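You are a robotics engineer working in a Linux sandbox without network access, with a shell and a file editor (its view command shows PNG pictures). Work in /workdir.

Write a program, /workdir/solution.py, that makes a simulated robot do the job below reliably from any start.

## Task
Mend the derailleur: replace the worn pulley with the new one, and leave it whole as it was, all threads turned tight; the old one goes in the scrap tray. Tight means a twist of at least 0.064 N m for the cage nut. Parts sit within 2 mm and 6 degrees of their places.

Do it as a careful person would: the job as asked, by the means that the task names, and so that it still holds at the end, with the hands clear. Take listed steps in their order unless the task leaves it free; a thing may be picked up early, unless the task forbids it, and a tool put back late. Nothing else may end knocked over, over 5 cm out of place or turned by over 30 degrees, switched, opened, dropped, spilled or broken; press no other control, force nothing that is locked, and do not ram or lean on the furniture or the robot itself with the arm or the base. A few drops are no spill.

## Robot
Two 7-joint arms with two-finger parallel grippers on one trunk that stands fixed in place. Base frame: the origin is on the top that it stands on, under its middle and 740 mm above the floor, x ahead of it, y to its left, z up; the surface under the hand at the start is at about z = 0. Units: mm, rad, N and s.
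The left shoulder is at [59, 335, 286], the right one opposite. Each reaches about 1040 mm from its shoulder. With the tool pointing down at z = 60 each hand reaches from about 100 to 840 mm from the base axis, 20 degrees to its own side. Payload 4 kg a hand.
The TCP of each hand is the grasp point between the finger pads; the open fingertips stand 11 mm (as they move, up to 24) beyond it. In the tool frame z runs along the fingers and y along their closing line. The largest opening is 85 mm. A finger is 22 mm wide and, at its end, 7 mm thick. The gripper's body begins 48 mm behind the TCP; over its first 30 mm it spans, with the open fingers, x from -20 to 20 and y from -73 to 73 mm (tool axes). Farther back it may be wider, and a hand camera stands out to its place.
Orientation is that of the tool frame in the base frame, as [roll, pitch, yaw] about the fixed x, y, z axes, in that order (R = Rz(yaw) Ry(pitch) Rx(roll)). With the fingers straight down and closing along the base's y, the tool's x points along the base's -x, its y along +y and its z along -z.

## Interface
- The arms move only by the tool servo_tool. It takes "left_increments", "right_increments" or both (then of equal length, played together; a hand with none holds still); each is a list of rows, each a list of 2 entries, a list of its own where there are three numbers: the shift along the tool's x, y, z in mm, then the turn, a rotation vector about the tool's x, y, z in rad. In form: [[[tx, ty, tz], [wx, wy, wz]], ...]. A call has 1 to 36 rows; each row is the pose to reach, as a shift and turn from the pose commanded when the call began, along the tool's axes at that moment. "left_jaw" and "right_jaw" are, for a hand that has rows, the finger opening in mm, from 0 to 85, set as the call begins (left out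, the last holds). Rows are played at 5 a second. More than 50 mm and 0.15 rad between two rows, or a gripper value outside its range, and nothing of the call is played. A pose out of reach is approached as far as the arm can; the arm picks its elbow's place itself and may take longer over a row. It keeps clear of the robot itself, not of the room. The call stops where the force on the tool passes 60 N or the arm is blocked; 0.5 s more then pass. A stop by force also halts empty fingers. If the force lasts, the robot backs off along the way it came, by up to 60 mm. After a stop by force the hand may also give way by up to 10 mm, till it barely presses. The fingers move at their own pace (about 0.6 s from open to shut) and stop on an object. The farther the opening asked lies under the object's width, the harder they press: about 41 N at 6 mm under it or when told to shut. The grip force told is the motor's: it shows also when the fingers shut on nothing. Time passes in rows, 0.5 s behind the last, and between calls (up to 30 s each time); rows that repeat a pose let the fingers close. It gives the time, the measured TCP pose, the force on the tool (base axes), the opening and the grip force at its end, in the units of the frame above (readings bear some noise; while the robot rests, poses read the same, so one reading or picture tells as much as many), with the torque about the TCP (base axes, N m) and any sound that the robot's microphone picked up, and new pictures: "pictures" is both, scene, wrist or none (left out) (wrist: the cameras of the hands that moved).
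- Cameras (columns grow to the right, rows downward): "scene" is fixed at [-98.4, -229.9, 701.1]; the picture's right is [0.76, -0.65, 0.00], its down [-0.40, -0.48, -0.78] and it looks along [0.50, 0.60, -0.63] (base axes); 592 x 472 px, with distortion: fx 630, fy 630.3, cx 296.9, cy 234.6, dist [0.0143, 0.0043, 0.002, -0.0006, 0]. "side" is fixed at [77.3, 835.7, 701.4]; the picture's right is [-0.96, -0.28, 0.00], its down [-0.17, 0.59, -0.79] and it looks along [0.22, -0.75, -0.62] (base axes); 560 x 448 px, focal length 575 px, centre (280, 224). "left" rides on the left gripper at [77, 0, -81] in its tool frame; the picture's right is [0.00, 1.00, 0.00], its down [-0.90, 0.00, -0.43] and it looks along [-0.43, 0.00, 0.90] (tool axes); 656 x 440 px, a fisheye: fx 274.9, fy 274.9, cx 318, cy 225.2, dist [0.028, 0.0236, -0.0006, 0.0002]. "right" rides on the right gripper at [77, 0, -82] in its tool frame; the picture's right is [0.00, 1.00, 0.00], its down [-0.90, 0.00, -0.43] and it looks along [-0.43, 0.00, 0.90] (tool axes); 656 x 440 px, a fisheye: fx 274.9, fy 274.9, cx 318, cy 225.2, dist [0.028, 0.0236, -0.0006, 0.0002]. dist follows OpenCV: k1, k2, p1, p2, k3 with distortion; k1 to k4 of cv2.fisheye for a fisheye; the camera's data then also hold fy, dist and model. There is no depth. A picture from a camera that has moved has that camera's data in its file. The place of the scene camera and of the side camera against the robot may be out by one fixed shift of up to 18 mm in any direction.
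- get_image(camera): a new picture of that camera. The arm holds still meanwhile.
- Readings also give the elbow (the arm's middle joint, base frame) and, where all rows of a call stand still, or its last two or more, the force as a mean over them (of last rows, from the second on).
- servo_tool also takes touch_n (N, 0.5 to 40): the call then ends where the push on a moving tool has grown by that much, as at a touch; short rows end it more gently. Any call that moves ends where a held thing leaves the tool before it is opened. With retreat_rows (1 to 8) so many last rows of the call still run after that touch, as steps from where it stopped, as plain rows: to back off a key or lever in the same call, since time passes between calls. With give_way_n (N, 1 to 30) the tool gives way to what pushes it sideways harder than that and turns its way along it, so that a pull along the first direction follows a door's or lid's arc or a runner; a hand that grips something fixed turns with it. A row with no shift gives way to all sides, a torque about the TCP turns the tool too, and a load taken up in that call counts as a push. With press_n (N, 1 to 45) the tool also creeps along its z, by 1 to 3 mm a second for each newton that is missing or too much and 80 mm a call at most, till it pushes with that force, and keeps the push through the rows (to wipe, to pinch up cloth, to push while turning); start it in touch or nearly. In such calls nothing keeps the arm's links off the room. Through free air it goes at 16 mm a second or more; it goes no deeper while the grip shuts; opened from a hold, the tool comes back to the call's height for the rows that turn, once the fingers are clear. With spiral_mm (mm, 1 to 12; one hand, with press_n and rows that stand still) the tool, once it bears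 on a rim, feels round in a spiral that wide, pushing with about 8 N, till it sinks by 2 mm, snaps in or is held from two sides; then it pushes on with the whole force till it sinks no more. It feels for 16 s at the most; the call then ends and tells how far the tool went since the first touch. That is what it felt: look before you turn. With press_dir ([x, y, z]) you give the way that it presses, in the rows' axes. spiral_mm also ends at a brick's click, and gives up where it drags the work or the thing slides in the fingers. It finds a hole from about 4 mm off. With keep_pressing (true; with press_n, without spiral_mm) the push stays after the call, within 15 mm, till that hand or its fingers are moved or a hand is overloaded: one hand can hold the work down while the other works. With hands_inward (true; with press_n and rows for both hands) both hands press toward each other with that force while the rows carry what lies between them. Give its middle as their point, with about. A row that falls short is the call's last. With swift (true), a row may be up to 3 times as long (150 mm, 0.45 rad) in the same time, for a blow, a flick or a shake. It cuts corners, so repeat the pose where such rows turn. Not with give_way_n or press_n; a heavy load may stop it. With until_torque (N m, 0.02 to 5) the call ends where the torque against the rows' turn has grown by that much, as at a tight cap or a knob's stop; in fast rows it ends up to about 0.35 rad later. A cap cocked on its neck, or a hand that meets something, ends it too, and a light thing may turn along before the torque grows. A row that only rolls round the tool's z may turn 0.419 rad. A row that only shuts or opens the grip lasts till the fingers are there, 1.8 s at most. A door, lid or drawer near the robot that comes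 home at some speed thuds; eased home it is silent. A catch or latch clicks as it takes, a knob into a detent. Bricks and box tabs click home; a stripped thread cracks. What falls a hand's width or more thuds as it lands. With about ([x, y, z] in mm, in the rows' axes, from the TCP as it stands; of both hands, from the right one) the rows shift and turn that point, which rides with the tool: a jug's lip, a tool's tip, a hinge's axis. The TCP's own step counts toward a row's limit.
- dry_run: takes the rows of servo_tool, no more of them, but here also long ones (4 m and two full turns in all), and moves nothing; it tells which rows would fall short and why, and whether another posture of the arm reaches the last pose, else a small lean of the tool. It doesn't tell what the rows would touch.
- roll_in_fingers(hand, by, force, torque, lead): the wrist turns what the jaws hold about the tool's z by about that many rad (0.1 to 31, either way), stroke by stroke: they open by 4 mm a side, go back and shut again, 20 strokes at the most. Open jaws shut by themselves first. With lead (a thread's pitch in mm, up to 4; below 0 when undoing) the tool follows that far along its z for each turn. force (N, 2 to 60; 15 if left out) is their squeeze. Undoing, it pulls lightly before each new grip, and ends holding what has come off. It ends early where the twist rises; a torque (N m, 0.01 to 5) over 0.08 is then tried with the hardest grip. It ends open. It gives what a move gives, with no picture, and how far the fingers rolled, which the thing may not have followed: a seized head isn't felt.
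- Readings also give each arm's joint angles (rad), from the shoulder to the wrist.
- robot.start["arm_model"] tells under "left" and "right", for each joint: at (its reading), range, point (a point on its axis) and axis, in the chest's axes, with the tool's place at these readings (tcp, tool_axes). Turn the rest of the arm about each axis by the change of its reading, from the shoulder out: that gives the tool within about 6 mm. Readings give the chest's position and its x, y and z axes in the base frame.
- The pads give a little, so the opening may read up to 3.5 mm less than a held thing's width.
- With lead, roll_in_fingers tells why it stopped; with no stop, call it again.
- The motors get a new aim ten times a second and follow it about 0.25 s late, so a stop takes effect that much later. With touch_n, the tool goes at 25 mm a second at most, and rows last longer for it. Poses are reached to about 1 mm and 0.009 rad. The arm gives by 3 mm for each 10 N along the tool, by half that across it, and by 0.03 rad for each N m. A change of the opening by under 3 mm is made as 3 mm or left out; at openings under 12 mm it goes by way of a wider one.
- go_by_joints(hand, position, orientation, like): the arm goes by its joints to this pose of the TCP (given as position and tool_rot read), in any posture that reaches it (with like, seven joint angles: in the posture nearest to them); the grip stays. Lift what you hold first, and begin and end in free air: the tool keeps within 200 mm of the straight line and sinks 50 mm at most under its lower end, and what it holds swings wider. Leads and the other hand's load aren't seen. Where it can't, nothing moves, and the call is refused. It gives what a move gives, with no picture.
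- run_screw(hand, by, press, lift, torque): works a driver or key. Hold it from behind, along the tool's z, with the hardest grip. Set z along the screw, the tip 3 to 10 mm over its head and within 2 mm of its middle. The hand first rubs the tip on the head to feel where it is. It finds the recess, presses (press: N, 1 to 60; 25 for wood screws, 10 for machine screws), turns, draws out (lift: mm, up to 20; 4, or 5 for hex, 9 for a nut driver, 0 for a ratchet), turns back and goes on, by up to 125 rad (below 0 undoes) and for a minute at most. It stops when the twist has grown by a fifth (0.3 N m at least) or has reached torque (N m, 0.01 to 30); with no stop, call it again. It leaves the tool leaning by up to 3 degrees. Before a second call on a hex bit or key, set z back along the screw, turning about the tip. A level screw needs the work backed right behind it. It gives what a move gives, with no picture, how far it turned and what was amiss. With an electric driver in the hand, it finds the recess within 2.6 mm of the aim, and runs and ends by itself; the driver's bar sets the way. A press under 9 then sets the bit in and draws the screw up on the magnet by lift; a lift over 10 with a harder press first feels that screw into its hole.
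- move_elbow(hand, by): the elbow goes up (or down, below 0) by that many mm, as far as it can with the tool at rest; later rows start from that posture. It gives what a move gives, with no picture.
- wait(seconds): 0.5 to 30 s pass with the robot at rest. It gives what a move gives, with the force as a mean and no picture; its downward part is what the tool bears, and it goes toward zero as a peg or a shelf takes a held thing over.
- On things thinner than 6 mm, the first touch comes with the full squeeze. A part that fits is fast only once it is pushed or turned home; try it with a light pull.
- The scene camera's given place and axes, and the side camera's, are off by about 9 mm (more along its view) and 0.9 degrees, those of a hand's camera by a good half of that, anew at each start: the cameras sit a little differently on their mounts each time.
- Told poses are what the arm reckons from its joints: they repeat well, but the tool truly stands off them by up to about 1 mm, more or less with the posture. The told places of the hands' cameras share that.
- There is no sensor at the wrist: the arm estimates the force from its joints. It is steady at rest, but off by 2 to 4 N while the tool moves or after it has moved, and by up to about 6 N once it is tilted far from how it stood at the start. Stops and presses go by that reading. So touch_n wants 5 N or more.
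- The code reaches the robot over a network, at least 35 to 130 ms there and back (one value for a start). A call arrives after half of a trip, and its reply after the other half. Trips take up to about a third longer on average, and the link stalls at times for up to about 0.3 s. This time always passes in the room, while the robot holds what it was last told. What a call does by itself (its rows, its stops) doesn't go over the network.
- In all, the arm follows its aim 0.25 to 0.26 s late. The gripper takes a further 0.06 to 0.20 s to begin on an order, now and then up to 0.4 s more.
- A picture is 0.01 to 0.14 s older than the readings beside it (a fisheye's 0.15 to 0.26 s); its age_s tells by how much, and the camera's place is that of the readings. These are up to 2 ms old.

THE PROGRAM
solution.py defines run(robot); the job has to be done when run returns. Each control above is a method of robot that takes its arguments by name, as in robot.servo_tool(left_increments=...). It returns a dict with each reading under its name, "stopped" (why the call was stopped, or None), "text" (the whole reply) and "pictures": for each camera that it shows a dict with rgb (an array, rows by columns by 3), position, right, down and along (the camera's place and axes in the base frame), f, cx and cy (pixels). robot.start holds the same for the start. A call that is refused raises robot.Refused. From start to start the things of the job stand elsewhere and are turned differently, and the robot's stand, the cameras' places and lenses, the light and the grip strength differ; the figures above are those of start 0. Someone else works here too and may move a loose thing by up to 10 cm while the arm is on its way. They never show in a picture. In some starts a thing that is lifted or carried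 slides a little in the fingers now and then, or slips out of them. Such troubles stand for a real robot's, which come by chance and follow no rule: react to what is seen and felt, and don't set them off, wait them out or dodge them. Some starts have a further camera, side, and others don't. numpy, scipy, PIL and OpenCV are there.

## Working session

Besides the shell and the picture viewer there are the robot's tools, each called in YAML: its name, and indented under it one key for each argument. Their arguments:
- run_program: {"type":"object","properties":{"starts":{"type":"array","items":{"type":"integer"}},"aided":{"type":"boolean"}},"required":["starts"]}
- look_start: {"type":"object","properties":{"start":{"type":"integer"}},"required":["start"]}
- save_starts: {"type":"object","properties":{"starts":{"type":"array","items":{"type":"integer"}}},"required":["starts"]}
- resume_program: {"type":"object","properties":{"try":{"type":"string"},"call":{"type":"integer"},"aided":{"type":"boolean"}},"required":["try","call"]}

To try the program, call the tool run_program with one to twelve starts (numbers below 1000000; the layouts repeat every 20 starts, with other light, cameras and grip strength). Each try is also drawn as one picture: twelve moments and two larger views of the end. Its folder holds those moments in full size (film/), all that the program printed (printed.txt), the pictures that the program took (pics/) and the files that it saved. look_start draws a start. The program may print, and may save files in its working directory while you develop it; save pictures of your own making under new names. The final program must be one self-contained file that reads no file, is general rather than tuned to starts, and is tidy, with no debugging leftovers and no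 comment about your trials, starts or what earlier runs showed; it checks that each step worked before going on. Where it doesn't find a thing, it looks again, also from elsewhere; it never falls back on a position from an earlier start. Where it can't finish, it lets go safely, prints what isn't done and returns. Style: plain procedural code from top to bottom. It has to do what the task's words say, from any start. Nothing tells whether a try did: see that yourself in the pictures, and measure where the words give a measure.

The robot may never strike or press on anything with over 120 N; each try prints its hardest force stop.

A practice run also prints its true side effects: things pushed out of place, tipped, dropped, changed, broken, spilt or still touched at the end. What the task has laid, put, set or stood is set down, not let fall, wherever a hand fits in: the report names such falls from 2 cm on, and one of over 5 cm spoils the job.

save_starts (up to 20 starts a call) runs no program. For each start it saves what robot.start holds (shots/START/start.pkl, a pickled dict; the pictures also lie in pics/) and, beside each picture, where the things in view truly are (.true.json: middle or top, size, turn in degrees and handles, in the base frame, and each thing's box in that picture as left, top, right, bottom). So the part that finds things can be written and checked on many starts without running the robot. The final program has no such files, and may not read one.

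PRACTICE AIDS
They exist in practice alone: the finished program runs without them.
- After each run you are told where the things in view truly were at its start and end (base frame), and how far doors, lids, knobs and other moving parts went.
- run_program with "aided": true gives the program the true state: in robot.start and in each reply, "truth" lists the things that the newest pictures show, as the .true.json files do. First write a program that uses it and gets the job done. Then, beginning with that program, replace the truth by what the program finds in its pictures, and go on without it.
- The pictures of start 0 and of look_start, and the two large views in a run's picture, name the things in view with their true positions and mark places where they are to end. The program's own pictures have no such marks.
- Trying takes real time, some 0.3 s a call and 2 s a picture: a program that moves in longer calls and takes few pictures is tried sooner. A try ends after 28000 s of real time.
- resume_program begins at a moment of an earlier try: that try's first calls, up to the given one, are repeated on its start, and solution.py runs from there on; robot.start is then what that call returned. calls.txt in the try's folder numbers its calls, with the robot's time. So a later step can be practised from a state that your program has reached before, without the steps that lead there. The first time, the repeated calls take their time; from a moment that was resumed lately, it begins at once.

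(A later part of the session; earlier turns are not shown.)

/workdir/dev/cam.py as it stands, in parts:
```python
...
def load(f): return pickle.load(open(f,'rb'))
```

```bash
cd /workdir; ls; ls dev runs; cat dev/cam.py; cat dev/fit0.py; cat dev/lib1.py
```

```text
dev
pics
runs
shots
solution.py
start0
dev:
cam.py
fit0.py
grid.py
h0.npy
lib0.py
lib1.py
m_left0.png
m_left1.png
m_right0.png
m_right1.png
m_scene0.png
m_scene1.png
mont.py
o1.png
o2.png
summ.py

runs:
002_start0
003_start0
004_start0
005_start0
006_start0
007_start0
008_start0
009_start0
010_start0
011_start0
012_start0
import numpy as np, cv2, pickle
def axes(pic): return np.array([pic['right'],pic['down'],pic['along']],float)
def project(pic,P,C=None,A=None):
    C=pic['position'] if C is None else C; A=axes(pic) if A is None else A
    q=(np.asarray(P,float)-C)@A.T
    r=np.hypot(q[...,0],q[...,1])+1e-12; th=np.arctan2(r,q[...,2]); k=pic['dist']; t2=th*th
    d=th*(1+t2*(k[0]+t2*(k[1]+t2*(k[2]+t2*k[3]))))
    return np.stack([pic['cx']+pic['f']*d*q[...,0]/r,pic['cy']+pic['fy']*d*q[...,1]/r],-1)
def ray(pic,uv,A=None):
    A=axes(pic) if A is None else A
    uv=np.asarray(uv,float); x=(uv[...,0]-pic['cx'])/pic['f']; y=(uv[...,1]-pic['cy'])/pic['fy']
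    d=np.hypot(x,y)+1e-12; th=d.copy(); k=pic['dist']
    for _ in range(12):
        t2=th*th; th=th-(th*(1+t2*(k[0]+t2*(k[1]+t2*(k[2]+t2*k[3]))))-d)/(1+t2*(3*k[0]+t2*(5*k[1]+t2*(7*k[2]+9*t2*k[3]))))
    return np.stack([np.sin(th)*x/d,np.sin(th)*y/d,np.cos(th)],-1)@A
def onplane(pic,uv,z,C=None,A=None):
    C=pic['position'] if C is None else C
    r=ray(pic,uv,A); return C+r*((z-C[2])/r[...,2])[...,None]
def ortho(pic,c,z,half,res,C=None,A=None):
    hx,hy=(half,half) if np.isscalar(half) else half
    X,Y=np.meshgrid(c[0]+np.arange(-hx,hx+1e-6,res),c[1]+np.arange(-hy,hy+1e-6,res),indexing='ij')
    uv=project(pic,np.stack([X,Y,X*0+z],-1),C,A).astype(np.float32)
    return cv2.remap(pic['rgb'],uv[...,0],uv[...,1],cv2.INTER_CUBIC)
def load(f): return pickle.load(open(f,'rb'))
from cam import *
from scipy.optimize import least_squares
from scipy.spatial.transform import Rotation as Rot
from scipy import ndimage as ndi
def ring(r,c=(0,0),n=None):
    n=n or max(12,int(2*np.pi*r/1.0)); a=np.arange(n)*2*np.pi/n; N=np.c_[np.cos(a),np.sin(a)]
    return np.c_[N*r+c,N]
def poly(V,step=1.0,trim=0.6):
    out=[]
    for a,b in zip(V,np.roll(V,-1,0)):
        L=np.linalg.norm(b-a); t=(b-a)/L; n=max(1,int((L-2*trim)/step)+1)
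        for s in (np.linspace(trim,L-trim,n) if n>1 else [L/2]): out.append([*(a+t*s),t[1],-t[0]])
    return np.array(out)
def hexa(af):
    a=np.arange(6)*np.pi/3; return poly(np.c_[np.cos(a),np.sin(a)]*af/np.sqrt(3))
def turn(S,a):
    M=np.array([[np.cos(a),np.sin(a)],[-np.sin(a),np.cos(a)]]); return np.c_[S[:,:2]@M,S[:,2:]@M]
def fit(pic,S,c,z,search,yaws=(0,),res=0.25,C=None,A=None,scale=False):
    half=np.ceil(np.abs(S[:,:2]).max()*1.2+search+3)
    im=ortho(pic,c,z,half,res,C,A); I=np.sqrt(im.astype(np.float32)+4)
    gx=ndi.gaussian_filter(I,(1.2,1.2,0),order=(1,0,0))/res; gy=ndi.gaussian_filter(I,(1.2,1.2,0),order=(0,1,0))/res
    xx,xy,yy=(gx*gx).sum(2),(gx*gy).sum(2),(gy*gy).sum(2)
    maps=[]
    for k in range(16):
        a=k*np.pi/16; n=np.sqrt(np.maximum(xx*np.cos(a)**2+2*xy*np.cos(a)*np.sin(a)+yy*np.sin(a)**2,0)); t=np.sqrt(np.maximum(xx+yy-n*n,0))
        r=np.maximum(n-t,0); maps.append(r/(r+1.0))
    m=int(search/res); o=int(round(half/res)); best=(-1,)
    for y in yaws:
        T=turn(S,y); acc=np.zeros((2*m+1,2*m+1),np.float32)
        for (i,j),k in zip(np.round(T[:,:2]/res).astype(int)+o,np.round(np.arctan2(T[:,3],T[:,2])/np.pi*16).astype(int)%16):
            acc+=maps[k][i-m:i+m+1,j-m:j+m+1]
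        i,j=np.unravel_index(acc.argmax(),acc.shape)
        if acc[i,j]/len(T)>best[0]: best=(acc[i,j]/len(T),(i-m)*res,(j-m)*res,y)
    sc,x,y,a=best; s=np.arange(-4,4.1,0.5)*res; k=1.
    for it in range(4):
        T=turn(S,a); T[:,:2]*=k; P=(T[:,None,:2]+[x,y]+T[:,None,2:]*s[None,:,None]+half)/res
        g=[ndi.map_coordinates(M,[P[...,0],P[...,1]],order=1) for M in (xx,xy,yy)]
        nx,ny=T[:,2:3],T[:,3:4]; r=np.sqrt(np.maximum(g[0]*nx*nx+2*g[1]*nx*ny+g[2]*ny*ny,0))
        j=np.clip(r.argmax(1),1,len(s)-2); i=np.arange(len(T)); l,mid,h=r[i,j-1],r[i,j],r[i,j+1]
        ok=(mid>=l)&(mid>=h); d=s[j]+np.where(ok,0.5*(l-h)/np.minimum(l-2*mid+h,-1e-6),0)*(s[1]-s[0])
        J=np.c_[T[:,2:],T[:,0]*T[:,3]-T[:,1]*T[:,2],(T[:,:2]*T[:,2:]).sum(1)*scale]; w0=ok*mid/(mid+1); u=np.zeros(4)
        for _ in range(5):
            w=w0/(1+((d-J@u)/0.25)**2); u=np.linalg.solve((J.T*w)@J+1e-3*np.eye(4),J.T@(w*d))
        x+=u[0];y+=u[1];a+=u[2];k*=1+u[3]
    T=turn(S,a); T[:,:2]*=k
    return dict(p=np.array([c[0]+x,c[1]+y,z]),yaw=a,score=sc,k=k,im=im,pts=(T[:,:2]+[x,y]+half)/res)
def draw(f,size=200):
    k=size/f['im'].shape[0]; im=cv2.resize(f['im'][:,:,::-1],(size,size),interpolation=cv2.INTER_CUBIC).copy()
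    for i,j in f['pts']: cv2.circle(im,(int((j+.5)*k),int((i+.5)*k)),0,(0,255,0),-1)
    cv2.putText(im,'%.2f'%f['score'],(2,14),0,0.5,(255,255,0),1); return im
def tool(d):
    r=d['last']; return np.array(r['left_position']),Rot.from_euler('xyz',r['left_tool_rot']).as_matrix()
def corrected(pic,h):
    A=axes(pic); return pic['position']+h[:3]@A, Rot.from_rotvec(h[3:6]).as_matrix()@A
import numpy as np, cv2, pickle, json, time
from scipy.spatial.transform import Rotation as Rot

def down(yaw=0.0, pitch=0.0):
    return Rot.from_euler('z', yaw).as_matrix() @ Rot.from_euler('y', pitch).as_matrix() @ np.diag([-1., 1, -1])

class Arm:
    def __init__(s, robot, hand='left'):
        s.robot=robot; s.hand=hand; s.last=robot.start; s.cmd=s.pose(); s.t0=time.time()
    def pose(s):
        return np.array(s.last[s.hand+'_position'], float), Rot.from_euler('xyz', s.last[s.hand+'_tool_rot']).as_matrix()
    def w(s): return s.last[s.hand+'_gripper_width']
    def err(s):
        p,R=s.pose(); return (p-s.cmd[0]).round(1).tolist(), (Rot.from_matrix(R@s.cmd[1].T).as_rotvec()*1000).round().tolist()
    def servo(s, rows, jaw=None, **k):
        a={s.hand+'_increments':rows}
        if jaw is not None: a[s.hand+'_jaw']=float(jaw)
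        s.last=s.robot.servo_tool(**a,**k)
        p,R=s.cmd
        s.cmd=(p+R@rows[-1][0],R@Rot.from_rotvec(rows[-1][1]).as_matrix())
        if s.last['stopped'] or 'press_n' in k: s.cmd=s.pose()
        return s.last
    def move(s,p,R,jaw=None,step=30.,hold=0,**k):
        while True:
            p0,R0=s.cmd
            d=R0.T@(np.array(p,float)-p0); w=Rot.from_matrix(R0.T@R).as_rotvec()
            n=int(max(1,np.ceil(np.linalg.norm(d)/step),np.ceil(np.linalg.norm(w)/0.14)))
            rows=[[list(d*(i/n)),list(w*(i/n))] for i in range(1,n+1)]
            rows+=[rows[-1]]*hold
            if len(rows)<=36: return s.servo(rows,jaw,**k)
            if s.servo(rows[:30],jaw,**k)['stopped']: return s.last
    def grip(s,jaw,n=5): return s.servo([[[0,0,0],[0,0,0]]]*n,jaw)
    def wait(s,t=0.5): s.last=s.robot.wait(seconds=t)
    def sync(s,p,R):
        s.last=s.robot.go_by_joints(hand=s.hand,position=[float(v) for v in p],orientation=[float(v) for v in Rot.from_matrix(R).as_euler('xyz')],like=s.last[s.hand+'_joint angles']); s.cmd=(np.array(p,float),R)
    def roll(s,**k):
        s.last=s.robot.roll_in_fingers(hand=s.hand,**k); s.cmd=s.pose(); s.show('roll'); s.say()
    def snap(s,name,cam=None,still=True):
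        for i in range(6 if still else 0):
            p,R=s.pose(); s.wait(); q,Q=s.pose()
            if np.linalg.norm(p-q)<0.15 and np.abs(R-Q).max()<0.0015: break
        r=s.robot.get_image(camera=cam or s.hand)
        pic=r['pictures'][cam or s.hand]
        pickle.dump(dict(pic=pic,last={k:v for k,v in s.last.items() if k!='pictures'},r={k:v for k,v in r.items() if k!='pictures'}),open(name+'.pkl','wb'))
        return r
    def show(s,tag=''):
        r=s.last;h=s.hand
        print(tag,'t',r['time_s'],'rt %.0f'%(time.time()-s.t0),'p',r[h+'_position'],'err',*s.err(),'F',r[h+'_force'],'Tz',r[h+'_torque'][2],'w',r[h+'_gripper_width'],r[h+'_grasp_force'],(r['stopped'] or '')[:150])
    def say(s,r=None):
        r=r or s.last
        print('   TEXT:',' | '.join(l for l in r['text'].split('\n') if not l.startswith(('right_','chest','left_','time_s','truth'))))
    def truth(s,name='t',keys=('nut','plate','shield','pulley','stand','tray')):
        r=s.snap(name)
        T=[t for t in r.get('truth',[]) if any(k in t['name'] for k in keys) and 'end plate' not in t['name'] and 'block' not in t['name']]
        print('   TRUTH:',[(t['name'],t.get('centre',t.get('top')),t['yaw'],t.get('tilt')) for t in T]); return T
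    def resync(s):
        p,R=s.pose()
        if np.linalg.norm(p-s.cmd[0])>2.5: print('RESYNC',s.err()); s.say(); s.cmd=(p,R)
    def touch(s,depth,n=6,step=1.0):
        p,R=s.cmd; s.move(p-[0,0,depth],R,step=step,touch_n=n); s.show('touch'); return bool(s.last['stopped'])
def tip(w): return 23.4-57.2+np.sqrt(57.5**2-(w/2-5.5)**2)
Y=-np.pi/2
SA=np.array([313.9,332.15]); SB=np.array([314.0,268.2])
def at(xy,z): return np.array([xy[0],xy[1],z],float)
def fly(A,xy,z,R,jaw=None,top=175):
    p,Q=A.cmd
    if p[2]<top-1: A.move(at(p,top),Q,step=20)
    A.move(at(xy,top),R,jaw=jaw); A.resync(); A.sync(at(xy,top),R)
    if z<top: A.move(at(xy,z),R,step=20); A.resync()
def look(A,n,xy,z,yaw=Y,back=50):
    R=down(yaw); fly(A,np.array(xy)-back*R[:2,0],z,R); A.truth(n,())
STROKE=4*np.pi/3
def spin(A,by,lead=0.8,**k):
    n=int(np.ceil(abs(by)/0.4189-1e-6))
    return A.servo([[[0,0,lead*by/(2*np.pi)*i/n],[0,0,by*i/n]] for i in range(1,n+1)],**k)
def unscrew(A,S,name):
    R=down(Y-np.pi/3)
    fly(A,S,130,R,jaw=22); A.move(at(S,95.1+tip(12)),R,step=3); A.show('at'); print(A.last['left_joint angles'])
    spin(A,2*np.pi/3,0); A.show('wound'); print(A.last['left_joint angles'])
    for k in range(13):
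        A.grip(0,1)
        spin(A,-STROKE); A.show('  turned %d'%k); print(A.last['left_joint angles'])
        if k>=8:
            print(A.last['left_joint angles'])
            p,Q=A.cmd; A.move(p+[0,0,3],Q,step=1,hold=2); A.show('  pull')
            if A.last['left_force'][2]>-5: break
            A.move(p,Q)
        A.grip(20,1); spin(A,STROKE,0)
    A.truth('n1'+name,('nut',))
    p,Q=A.cmd; A.move(p+[0,0,10],Q,step=2,touch_n=8); A.show('lift'); A.truth('n2'+name,('nut',))
    assert not A.last['stopped']
```

```bash
cd /workdir; cat solution.py; cat dev/grid.py; ls runs/012_start0 runs/005_start0; nproc; free -g
```

```text
import numpy as np, cv2, pickle, json, time
from scipy.spatial.transform import Rotation as Rot

def down(yaw=0.0, pitch=0.0):
    return Rot.from_euler('z', yaw).as_matrix() @ Rot.from_euler('y', pitch).as_matrix() @ np.diag([-1., 1, -1])

class Arm:
    def __init__(s, robot, hand='left'):
        s.robot=robot; s.hand=hand; s.last=robot.start; s.cmd=s.pose(); s.t0=time.time()
    def pose(s):
        return np.array(s.last[s.hand+'_position'], float), Rot.from_euler('xyz', s.last[s.hand+'_tool_rot']).as_matrix()
    def w(s): return s.last[s.hand+'_gripper_width']
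    def err(s):
        p,R=s.pose(); return (p-s.cmd[0]).round(1).tolist(), (Rot.from_matrix(R@s.cmd[1].T).as_rotvec()*1000).round().tolist()
    def servo(s, rows, jaw=None, **k):
        a={s.hand+'_increments':rows}
        if jaw is not None: a[s.hand+'_jaw']=float(jaw)
        s.last=s.robot.servo_tool(**a,**k)
        p,R=s.cmd
        s.cmd=(p+R@rows[-1][0],R@Rot.from_rotvec(rows[-1][1]).as_matrix())
        if s.last['stopped'] or 'press_n' in k: s.cmd=s.pose()
        return s.last
    def move(s,p,R,jaw=None,step=30.,hold=0,**k):
        while True:
            p0,R0=s.cmd
            d=R0.T@(np.array(p,float)-p0); w=Rot.from_matrix(R0.T@R).as_rotvec()
            n=int(max(1,np.ceil(np.linalg.norm(d)/step),np.ceil(np.linalg.norm(w)/0.14)))
            rows=[[list(d*(i/n)),list(w*(i/n))] for i in range(1,n+1)]
            rows+=[rows[-1]]*hold
            if len(rows)<=36: return s.servo(rows,jaw,**k)
            if s.servo(rows[:30],jaw,**k)['stopped']: return s.last
    def grip(s,jaw,n=5): return s.servo([[[0,0,0],[0,0,0]]]*n,jaw)
    def wait(s,t=0.5): s.last=s.robot.wait(seconds=t)
    def sync(s,p,R):
        s.last=s.robot.go_by_joints(hand=s.hand,position=[float(v) for v in p],orientation=[float(v) for v in Rot.from_matrix(R).as_euler('xyz')],like=s.last[s.hand+'_joint angles']); s.cmd=(np.array(p,float),R)
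    def roll(s,**k):
        s.last=s.robot.roll_in_fingers(hand=s.hand,**k); s.cmd=s.pose(); s.show('roll'); s.say()
    def snap(s,name,cam=None,still=True):
        for i in range(6 if still else 0):
            p,R=s.pose(); s.wait(); q,Q=s.pose()
            if np.linalg.norm(p-q)<0.15 and np.abs(R-Q).max()<0.0015: break
        r=s.robot.get_image(camera=cam or s.hand)
        pic=r['pictures'][cam or s.hand]
        pickle.dump(dict(pic=pic,last={k:v for k,v in s.last.items() if k!='pictures'},r={k:v for k,v in r.items() if k!='pictures'}),open(name+'.pkl','wb'))
        return r
    def show(s,tag=''):
        r=s.last;h=s.hand
        print(tag,'t',r['time_s'],'rt %.0f'%(time.time()-s.t0),'p',r[h+'_position'],'err',*s.err(),'F',r[h+'_force'],'Tz',r[h+'_torque'][2],'w',r[h+'_gripper_width'],r[h+'_grasp_force'],(r['stopped'] or '')[:150])
    def say(s,r=None):
        r=r or s.last
        print('   TEXT:',' | '.join(l for l in r['text'].split('\n') if not l.startswith(('right_','chest','left_','time_s','truth'))))
    def truth(s,name='t',keys=('nut','plate','shield','pulley','stand','tray')):
        r=s.snap(name)
        T=[t for t in r.get('truth',[]) if any(k in t['name'] for k in keys) and 'end plate' not in t['name'] and 'block' not in t['name']]
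        print('   TRUTH:',[(t['name'],t.get('centre',t.get('top')),t['yaw'],t.get('tilt')) for t in T]); return T
    def resync(s):
        p,R=s.pose()
        if np.linalg.norm(p-s.cmd[0])>2.5: print('RESYNC',s.err()); s.say(); s.cmd=(p,R)
    def touch(s,depth,n=6,step=1.0):
        p,R=s.cmd; s.move(p-[0,0,depth],R,step=step,touch_n=n); s.show('touch'); return bool(s.last['stopped'])
def tip(w): return 23.4-57.2+np.sqrt(57.5**2-(w/2-5.5)**2)
Y=-np.pi/2
SA=np.array([313.9,332.15]); SB=np.array([314.0,268.2])
def at(xy,z): return np.array([xy[0],xy[1],z],float)
def fly(A,xy,z,R,jaw=None,top=175):
    p,Q=A.cmd
    if p[2]<top-1: A.move(at(p,top),Q,step=20)
    A.move(at(xy,top),R,jaw=jaw); A.resync(); A.sync(at(xy,top),R)
    if z<top: A.move(at(xy,z),R,step=20); A.resync()
def look(A,n,xy,z,yaw=Y,back=50):
    R=down(yaw); fly(A,np.array(xy)-back*R[:2,0],z,R); A.truth(n,())
STROKE=4*np.pi/3
def spin(A,by,lead=0.8,**k):
    n=int(np.ceil(abs(by)/0.4189-1e-6))
    return A.servo([[[0,0,lead*by/(2*np.pi)*i/n],[0,0,by*i/n]] for i in range(1,n+1)],**k)
def unscrew(A,S,name):
    R=down(Y-np.pi/3)
    fly(A,S,130,R,jaw=22); A.move(at(S,95.1+tip(12)),R,step=3); A.show('at'); print(A.last['left_joint angles'])
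    spin(A,2*np.pi/3,0); A.show('wound'); print(A.last['left_joint angles'])
    for k in range(13):
        A.grip(0,1)
        spin(A,-STROKE); A.show('  turned %d'%k); print(A.last['left_joint angles'])
        if k>=8:
            print(A.last['left_joint angles'])
            p,Q=A.cmd; A.move(p+[0,0,3],Q,step=1,hold=2); A.show('  pull')
            if A.last['left_force'][2]>-5: break
            A.move(p,Q)
        A.grip(20,1); spin(A,STROKE,0)
    A.truth('n1'+name,('nut',))
    p,Q=A.cmd; A.move(p+[0,0,10],Q,step=2,touch_n=8); A.show('lift'); A.truth('n2'+name,('nut',))
    assert not A.last['stopped']

def run(robot):
    A=Arm(robot)
    for t in (0.15,0.2,0.3):
        A.roll(by=1.0,lead=0.8,torque=t,force=20); A.truth('c%d'%(t*100),('nut','stand'))
    R=down(Y)
    fly(A,(315,300),175,R,jaw=85); A.last=robot.move_elbow(hand='left',by=200); A.show('elbow'); A.say(); print(A.last['left_joint angles'])
    look(A,'d0',(315,300),150); look(A,'d1',(315,300),150,back=65)
    A.move([315,370,260],R); A.snap('d2'); A.move([315,200,260],R); A.snap('d3')
import sys, cv2, numpy as np, pickle
# grid.py out cols scale [crop x0,y0,x1,y1|-] files...
out,cols,sc,crop=sys.argv[1],int(sys.argv[2]),float(sys.argv[3]),sys.argv[4]
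ims=[]
for f in sys.argv[5:]:
    im=pickle.load(open(f,'rb'))['pic']['rgb'][:,:,::-1] if f.endswith('.pkl') else cv2.imread(f)
    if crop!='-':
        x0,y0,x1,y1=map(int,crop.split(','));im=im[y0:y1,x0:x1]
    im=cv2.resize(im,None,fx=sc,fy=sc,interpolation=cv2.INTER_CUBIC if sc>1 else cv2.INTER_AREA).copy()
    cv2.putText(im,'/'.join(f.split('/')[-2:])[-28:],(4,16),0,0.55,(0,255,0),2)
    ims.append(im)
h=max(i.shape[0] for i in ims);w=max(i.shape[1] for i in ims)
ims=[cv2.copyMakeBorder(i,0,h-i.shape[0],0,w-i.shape[1],0) for i in ims]
while len(ims)%cols: ims.append(ims[0]*0)
cv2.imwrite(out,np.vstack([np.hstack(ims[i:i+cols]) for i in range(0,len(ims),cols)]))
runs/005_start0:
calls.txt
film
film.png
pics
printed.txt
solution.py
v0.pkl
v1.pkl
v2.pkl
v3.pkl
v4.pkl
v5.pkl
v6.pkl
v7.pkl
v8.pkl
v9.pkl
va.pkl
vb.pkl
vc.pkl

runs/012_start0:
c15.pkl
c20.pkl
c30.pkl
calls.txt
d0.pkl
d1.pkl
d2.pkl
d3.pkl
film
film.png
pics
printed.txt
solution.py
2
               total        used        free      shared  buff/cache   available
Mem:               3           0           3           0           0           3
Swap:              0           0           0
```

```bash
cd /workdir; python3 dev/grid.py dev/o1.png 2 1.2 - runs/012_start0/d0.pkl runs/012_start0/d1.pkl runs/012_start0/d2.pkl runs/012_start0/d3.pkl; cat runs/012_start0/printed.txt | tail -30; cat shots/0/pics/*left*.true.json | head -c 5000
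```

```text
roll t 650.9 rt 32 p [313.8, 333.2, 118.1] err [0.0, 0.0, 0.0] [0.0, 0.0, 0.0] F [-1.5, 1.3, 0.2] Tz 0.08 w 19.2 0.0 the twist at the wrist rose to the torque asked for
   TEXT: stops so far: 1, the hardest at 72 N | fingers rolled: 0.0 | strokes: 2 | stopped: the twist at the wrist rose to the torque asked for
   TRUTH: [('cage nut', [315.0, 333.0, 98.0], -1.0, 0), ('cage nut', [289.0, 392.0, 14.0], -150.0, 0), ('derailleur stand', [315.0, 296.0, 56.0], -90.0, 0)]
roll t 662.8 rt 67 p [313.9, 333.2, 117.9] err [0.0, 0.0, 0.0] [0.0, 0.0, 0.0] F [-0.4, 1.3, -0.1] Tz 0.08 w 19.2 0.1 the twist at the wrist rose to the torque asked for
   TEXT: stops so far: 1, the hardest at 72 N | fingers rolled: 0.017 | strokes: 2 | stopped: the twist at the wrist rose to the torque asked for
   TRUTH: [('cage nut', [315.0, 333.0, 98.0], -1.0, 0), ('cage nut', [289.0, 392.0, 14.0], -150.0, 0), ('derailleur stand', [315.0, 296.0, 56.0], -90.0, 0)]
roll t 670.5 rt 96 p [314.1, 333.5, 118.0] err [0.0, 0.0, 0.0] [0.0, 0.0, 0.0] F [-0.6, 0.0, -0.6] Tz -0.09 w 19.2 0.1 
   TEXT: stops so far: 1, the hardest at 72 N | fingers rolled: 0.995 | strokes: 1
   TRUTH: [('cage nut', [315.0, 333.0, 98.0], -1.0, 0), ('cage nut', [289.0, 392.0, 14.0], -150.0, 0), ('derailleur stand', [315.0, 296.0, 56.0], -90.0, 0)]
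elbow t 679.9 rt 101 p [315.2, 299.6, 174.9] err [0.2, -0.4, -0.1] [3.0, -2.0, 0.0] F [-0.2, 1.4, -1.5] Tz -0.01 w 84.8 0.0 
   TEXT: left hand out of reach, approached as far as the arm can: row 1 | stops so far: 1, the hardest at 72 N
[-0.733, 1.241, -2.094, 2.25, 0.983, 1.74, 3.056]
   TRUTH: []
   TRUTH: []
{"time_s": 0.0, "things": [{"name": "dust shield", "centre": [315.0, 332.0, 88.0], "size": [24.0, 23.0, 3.0], "yaw": -90.0, "tilt": 0, "foot_top_z": [86.0, 89.0], "box": [158, 91, 169, 113]}, {"name": "pulley", "centre": [205.0, 180.0, 21.0], "size": [44.0, 44.0, 8.0], "yaw": -90.0, "tilt": 0, "foot_top_z": [17.0, 25.0], "box": [78, 25, 113, 66]}, {"name": "dust shield", "centre": [315.0, 268.0, 88.0], "size": [24.0, 23.0, 3.0], "yaw": -90.0, "tilt": 0, "foot_top_z": [86.0, 89.0]}, {"name": "pulley", "centre": [315.0, 268.0, 82.0], "size": [44.0, 44.0, 8.0], "yaw": -90.0, "tilt": 0, "foot_top_z": [78.0, 86.0], "box": [102, 88, 136, 130]}, {"name": "outer cage plate", "centre": [315.0, 300.0, 92.0], "size": [88.0, 24.0, 4.0], "yaw": -90.0, "tilt": 0, "foot_top_z": [90.0, 94.0], "box": [105, 90, 168, 122]}, {"name": "cage nut", "centre": [315.0, 332.0, 98.0], "size": [14.0, 12.0, 9.0], "yaw": -90.0, "tilt": 0, "foot_top_z": [94.0, 103.0], "box": [146, 96, 162, 109]}, {"name": "cage nut", "centre": [315.0, 268.0, 98.0], "size": [14.0, 12.0, 9.0], "yaw": -90.0, "tilt": 0, "foot_top_z": [94.0, 103.0], "box": [105, 104, 119, 117]}, {"name": "worn pulley", "centre": [315.0, 332.0, 82.0], "size": [44.0, 44.0, 8.0], "yaw": -90.0, "tilt": 0, "foot_top_z": [78.0, 86.0], "box": [141, 80, 180, 124]}, {"name": "scrap tray", "top": [325.0, 142.0, 13.0], "size": [90.0, 100.0], "yaw": -90.0}, {"name": "pedal cage frame", "centre": [385.0, -5.0, 65.0], "size": [72.0, 28.0, 100.0],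 "yaw": -90.0, "tilt": 0, "foot_top_z": [15.0, 115.0], "box": [-7, 156, 56, 185]}, {"name": "tread block", "centre": [390.0, -102.0, 53.0], "size": [22.0, 25.0, 82.0], "yaw": -90.0, "tilt": 0, "foot_top_z": [12.0, 94.0], "box": [-16, 166, 22, 190]}, {"name": "tread block", "centre": [310.0, -102.0, 53.0], "size": [22.0, 25.0, 82.0], "yaw": -90.0, "tilt": 0, "foot_top_z": [12.0, 94.0], "box": [-12, 124, 15, 148]}, {"name": "outer end plate", "centre": [315.0, -5.0, 20.0], "size": [72.0, 28.0, 3.0], "yaw": -90.0, "tilt": 0, "foot_top_z": [18.0, 21.0], "box": [22, 119, 48, 141]}, {"name": "derailleur leaflet", "centre": [560.0, 312.0, 133.0], "size": [420.0, 193.0, 265.0], "yaw": -90.0, "tilt": 0, "foot_top_z": [0.0, 265.0], "box": [10, 193, 318, 421]}, {"name": "chrome barrel", "centre": [245.0, -102.0, 52.0], "size": [16.0, 16.0, 80.0], "yaw": -90.0, "tilt": 0, "foot_top_z": [12.0, 92.0], "box": [-6, 94, 9, 111]}, {"name": "black dust cap", "centre": [248.0, -5.0, 22.0], "size": [26.0, 26.0, 25.0], "yaw": -90.0, "tilt": 0, "foot_top_z": [9.0, 34.0], "box": [16, 82, 40, 108]}]}
```

View /workdir/dev/o1.png

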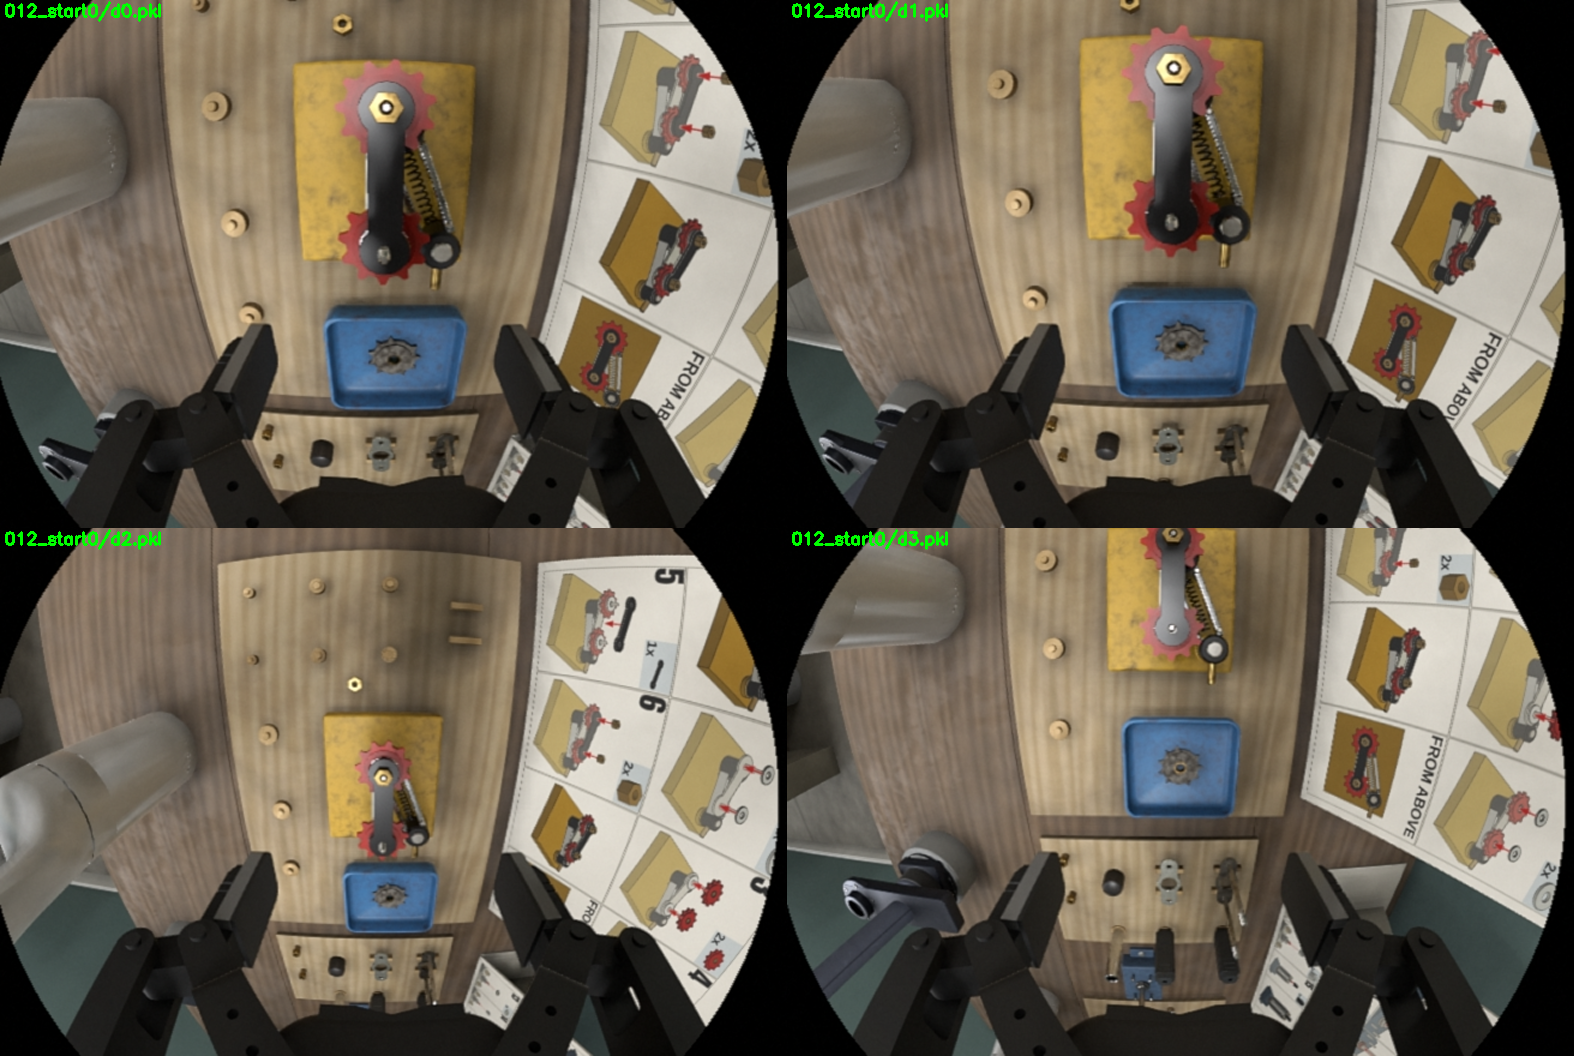

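View /workdir/start0/pics/000_side.png

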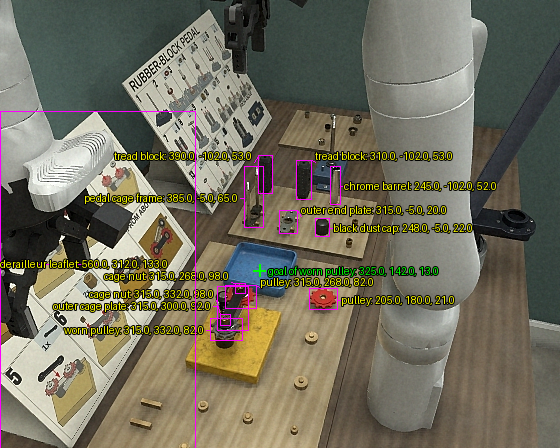

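```bash
cd /workdir; ls runs/00[6-9]_start0/*.pkl runs/01[01]_start0/*.pkl | tr '\n' ' '; python3 - <<'E'
import pickle,glob
for f in sorted(glob.glob('runs/00[7-9]_start0/*.pkl')+glob.glob('runs/01[01]_start0/*.pkl')):
    d=pickle.load(open(f,'rb')); l=d['last']
    print(f,l['left_position'],l['left_tool_rot'],l['left_gripper_width'],l['left_grasp_force'])
E
```

```text
runs/006_start0/n1A.pkl runs/006_start0/n1B.pkl runs/006_start0/n2A.pkl runs/006_start0/n2B.pkl runs/006_start0/n3A.pkl runs/006_start0/n3B.pkl runs/006_start0/n4A.pkl runs/006_start0/n4B.pkl runs/006_start0/p0.pkl runs/006_start0/p1.pkl runs/006_start0/p2.pkl runs/006_start0/p3.pkl runs/006_start0/p4.pkl runs/006_start0/p5.pkl runs/006_start0/p6.pkl runs/006_start0/s0.pkl runs/006_start0/s1.pkl runs/006_start0/s2.pkl runs/007_start0/n1A.pkl runs/007_start0/n2A.pkl runs/008_start0/n1B.pkl runs/008_start0/n2B.pkl runs/008_start0/n3A.pkl runs/008_start0/n3B.pkl runs/008_start0/n4A.pkl runs/008_start0/n4B.pkl runs/008_start0/p0.pkl runs/008_start0/p1.pkl runs/008_start0/p2.pkl runs/008_start0/p3.pkl runs/008_start0/p4.pkl runs/008_start0/p5.pkl runs/008_start0/p6.pkl runs/008_start0/s0.pkl runs/008_start0/s1.pkl runs/008_start0/s2.pkl runs/009_start0/q0.pkl runs/009_start0/q1.pkl runs/009_start0/q2.pkl runs/009_start0/q3.pkl runs/009_start0/q4.pkl runs/009_start0/q5.pkl runs/009_start0/s3.pkl runs/009_start0/s4.pkl runs/009_start0/s5.pkl runs/009_start0/s6.pkl runs/009_start0/w0.pkl runs/009_start0/w1.pkl runs/009_start0/w2.pkl runs/009_start0/w3.pkl runs/009_start0/w4.pkl runs/009_start0/w5.pkl runs/010_start0/a0.pkl runs/010_start0/a1.pkl runs/010_start0/a2.pkl runs/010_start0/a3.pkl runs/010_start0/a4.pkl runs/010_start0/a5.pkl runs/010_start0/a6.pkl runs/010_start0/a7.pkl runs/010_start0/a8.pkl runs/010_start0/a9.pkl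 runs/011_start0/b0.pkl runs/011_start0/b1.pkl runs/011_start0/b2.pkl runs/011_start0/b3.pkl runs/007_start0/n1A.pkl [313.6, 331.8, 127.0] [3.14, 0.002, 1.569] 12.0 40.5
runs/007_start0/n2A.pkl [313.5, 332.2, 136.5] [3.14, 0.002, 1.569] 12.0 40.9
runs/008_start0/n1B.pkl [314.1, 267.9, 126.2] [-3.14, -0.002, 2.618] 12.0 41.0
runs/008_start0/n2B.pkl [313.9, 268.0, 136.4] [-3.14, -0.002, 2.618] 12.0 40.4
runs/008_start0/n3A.pkl [286.8, 451.2, 42.3] [-3.138, -0.002, 1.573] 12.0 40.5
runs/008_start0/n3B.pkl [287.5, 391.9, 42.6] [-3.136, 0.0, 1.573] 12.0 40.8
runs/008_start0/n4A.pkl [286.9, 451.7, 34.5] [-3.138, -0.002, 1.573] 24.0 0.1
runs/008_start0/n4B.pkl [287.7, 392.1, 33.7] [-3.136, 0.0, 1.573] 24.0 0.1
runs/008_start0/p0.pkl [313.7, 249.9, 150.1] [3.138, -0.004, 1.572] 24.0 0.0
runs/008_start0/p1.pkl [314.3, 300.3, 110.7] [-3.142, 0.003, 1.573] 15.9 41.1
runs/008_start0/p2.pkl [313.7, 300.4, 129.7] [-3.142, 0.003, 1.573] 15.9 41.1
runs/008_start0/p3.pkl [391.6, 450.9, 46.2] [-3.142, 0.003, 1.573] 15.9 40.6
runs/008_start0/p4.pkl [391.8, 450.8, 39.3] [-3.142, 0.003, 1.573] 25.6 0.0
runs/008_start0/p5.pkl [391.9, 401.2, 60.1] [3.141, 0.0, 1.571] 25.6 0.1
runs/008_start0/p6.pkl [286.6, 369.5, 60.6] [3.141, -0.002, 1.571] 25.6 0.0
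runs/008_start0/s0.pkl [314.1, 283.0, 139.8] [-3.142, -0.002, 1.571] 25.6 0.0
runs/008_start0/s1.pkl [314.3, 191.9, 140.4] [3.142, -0.002, 1.571] 25.6 0.0
runs/008_start0/s2.pkl [314.3, 332.4, 108.5] [3.142, -0.002, 1.571] 29.6 0.2
runs/009_start0/q0.pkl [206.2, 177.6, 79.9] [-3.139, 0.201, -0.805] 56.4 0.1
runs/009_start0/q1.pkl [206.9, 177.6, 40.1] [-3.139, 0.201, -0.805] 43.6 40.4
runs/009_start0/q2.pkl [206.7, 177.3, 54.9] [-3.139, 0.201, -0.805] 43.6 40.3
runs/009_start0/q3.pkl [313.5, 335.9, 148.3] [3.142, 0.2, 1.572] 43.6 40.7
runs/009_start0/q4.pkl [313.7, 335.7, 128.7] [3.141, 0.201, 1.573] 43.6 40.0
runs/009_start0/q5.pkl [314.2, 335.7, 101.0] [-3.142, 0.2, 1.573] 43.6 41.3
runs/009_start0/s3.pkl [313.4, 331.8, 130.6] [-3.142, -0.002, 1.571] 22.8 40.8
runs/009_start0/s4.pkl [351.7, 394.7, 40.4] [-3.142, -0.002, 1.571] 22.8 41.0
runs/009_start0/s5.pkl [352.2, 395.0, 32.6] [-3.142, -0.002, 1.571] 32.0 0.1
runs/009_start0/s6.pkl [353.9, 344.1, 106.4] [-3.14, 0.007, 1.567] 35.2 0.2
runs/009_start0/w0.pkl [313.8, 282.0, 139.9] [3.14, -0.002, 1.567] 35.2 0.0
runs/009_start0/w1.pkl [313.8, 331.9, 129.3] [3.138, -0.002, 1.567] 44.0 40.0
runs/009_start0/w2.pkl [324.5, 141.8, 44.3] [3.14, 0.0, 0.318] 44.0 40.6
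runs/009_start0/w3.pkl [325.1, 141.9, 35.1] [-3.141, 0.0, 0.318] 52.4 0.0
runs/009_start0/w4.pkl [313.6, 281.8, 139.6] [-3.14, -0.003, 1.571] 52.4 0.1
runs/009_start0/w5.pkl [314.1, 302.1, 139.9] [-3.14, -0.004, 1.571] 52.4 0.0
runs/010_start0/a0.pkl [313.4, 282.3, 139.8] [3.138, 0.0, 1.569] 54.5 0.0
runs/010_start0/a1.pkl [313.7, 332.4, 129.7] [3.14, 0.0, 1.569] 22.8 40.7
runs/010_start0/a2.pkl [314.3, 332.2, 110.1] [3.14, 0.0, 1.569] 22.8 41.0
runs/010_start0/a3.pkl [313.1, 282.3, 139.7] [3.139, 0.0, 1.569] 30.8 0.0
runs/010_start0/a4.pkl [314.1, 299.9, 128.0] [3.142, 0.0, 1.569] 15.9 40.9
runs/010_start0/a5.pkl [313.9, 300.1, 110.3] [3.142, 0.0, 1.569] 15.9 41.3
runs/010_start0/a6.pkl [313.7, 250.1, 139.8] [-3.142, 0.0, 1.569] 25.6 0.1
runs/010_start0/a7.pkl [313.4, 223.0, 140.0] [3.141, 0.0, 1.569] 25.6 0.1
runs/010_start0/a8.pkl [313.8, 332.1, 131.4] [3.14, 0.002, 0.525] 12.0 40.7
runs/010_start0/a9.pkl [313.3, 331.6, 124.0] [3.14, 0.004, 0.525] 12.0 41.0
runs/011_start0/b0.pkl [314.1, 331.9, 124.1] [3.135, -0.002, 2.613] 20.0 0.0
runs/011_start0/b1.pkl [314.6, 332.4, 119.3] [-3.141, -0.007, 0.522] 20.0 0.1
runs/011_start0/b2.pkl [314.0, 332.9, 118.2] [-3.138, 0.0, -1.112] 19.2 0.0
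runs/011_start0/b3.pkl [313.9, 333.1, 118.1] [-3.135, -0.002, -1.102] 19.2 0.1
```

```bash
cd /workdir; python3 dev/grid.py dev/o1.png 5 1.55 218,120,418,340 runs/008_start0/{n2B,n3A,n4A,p1,p2,p3,p4,s2}.pkl runs/009_start0/{s3,s4,s5,w1,w2,q0,q1,q3}.pkl runs/010_start0/{a1,a4,a8,a9}.pkl
```

```text
(no output)
```

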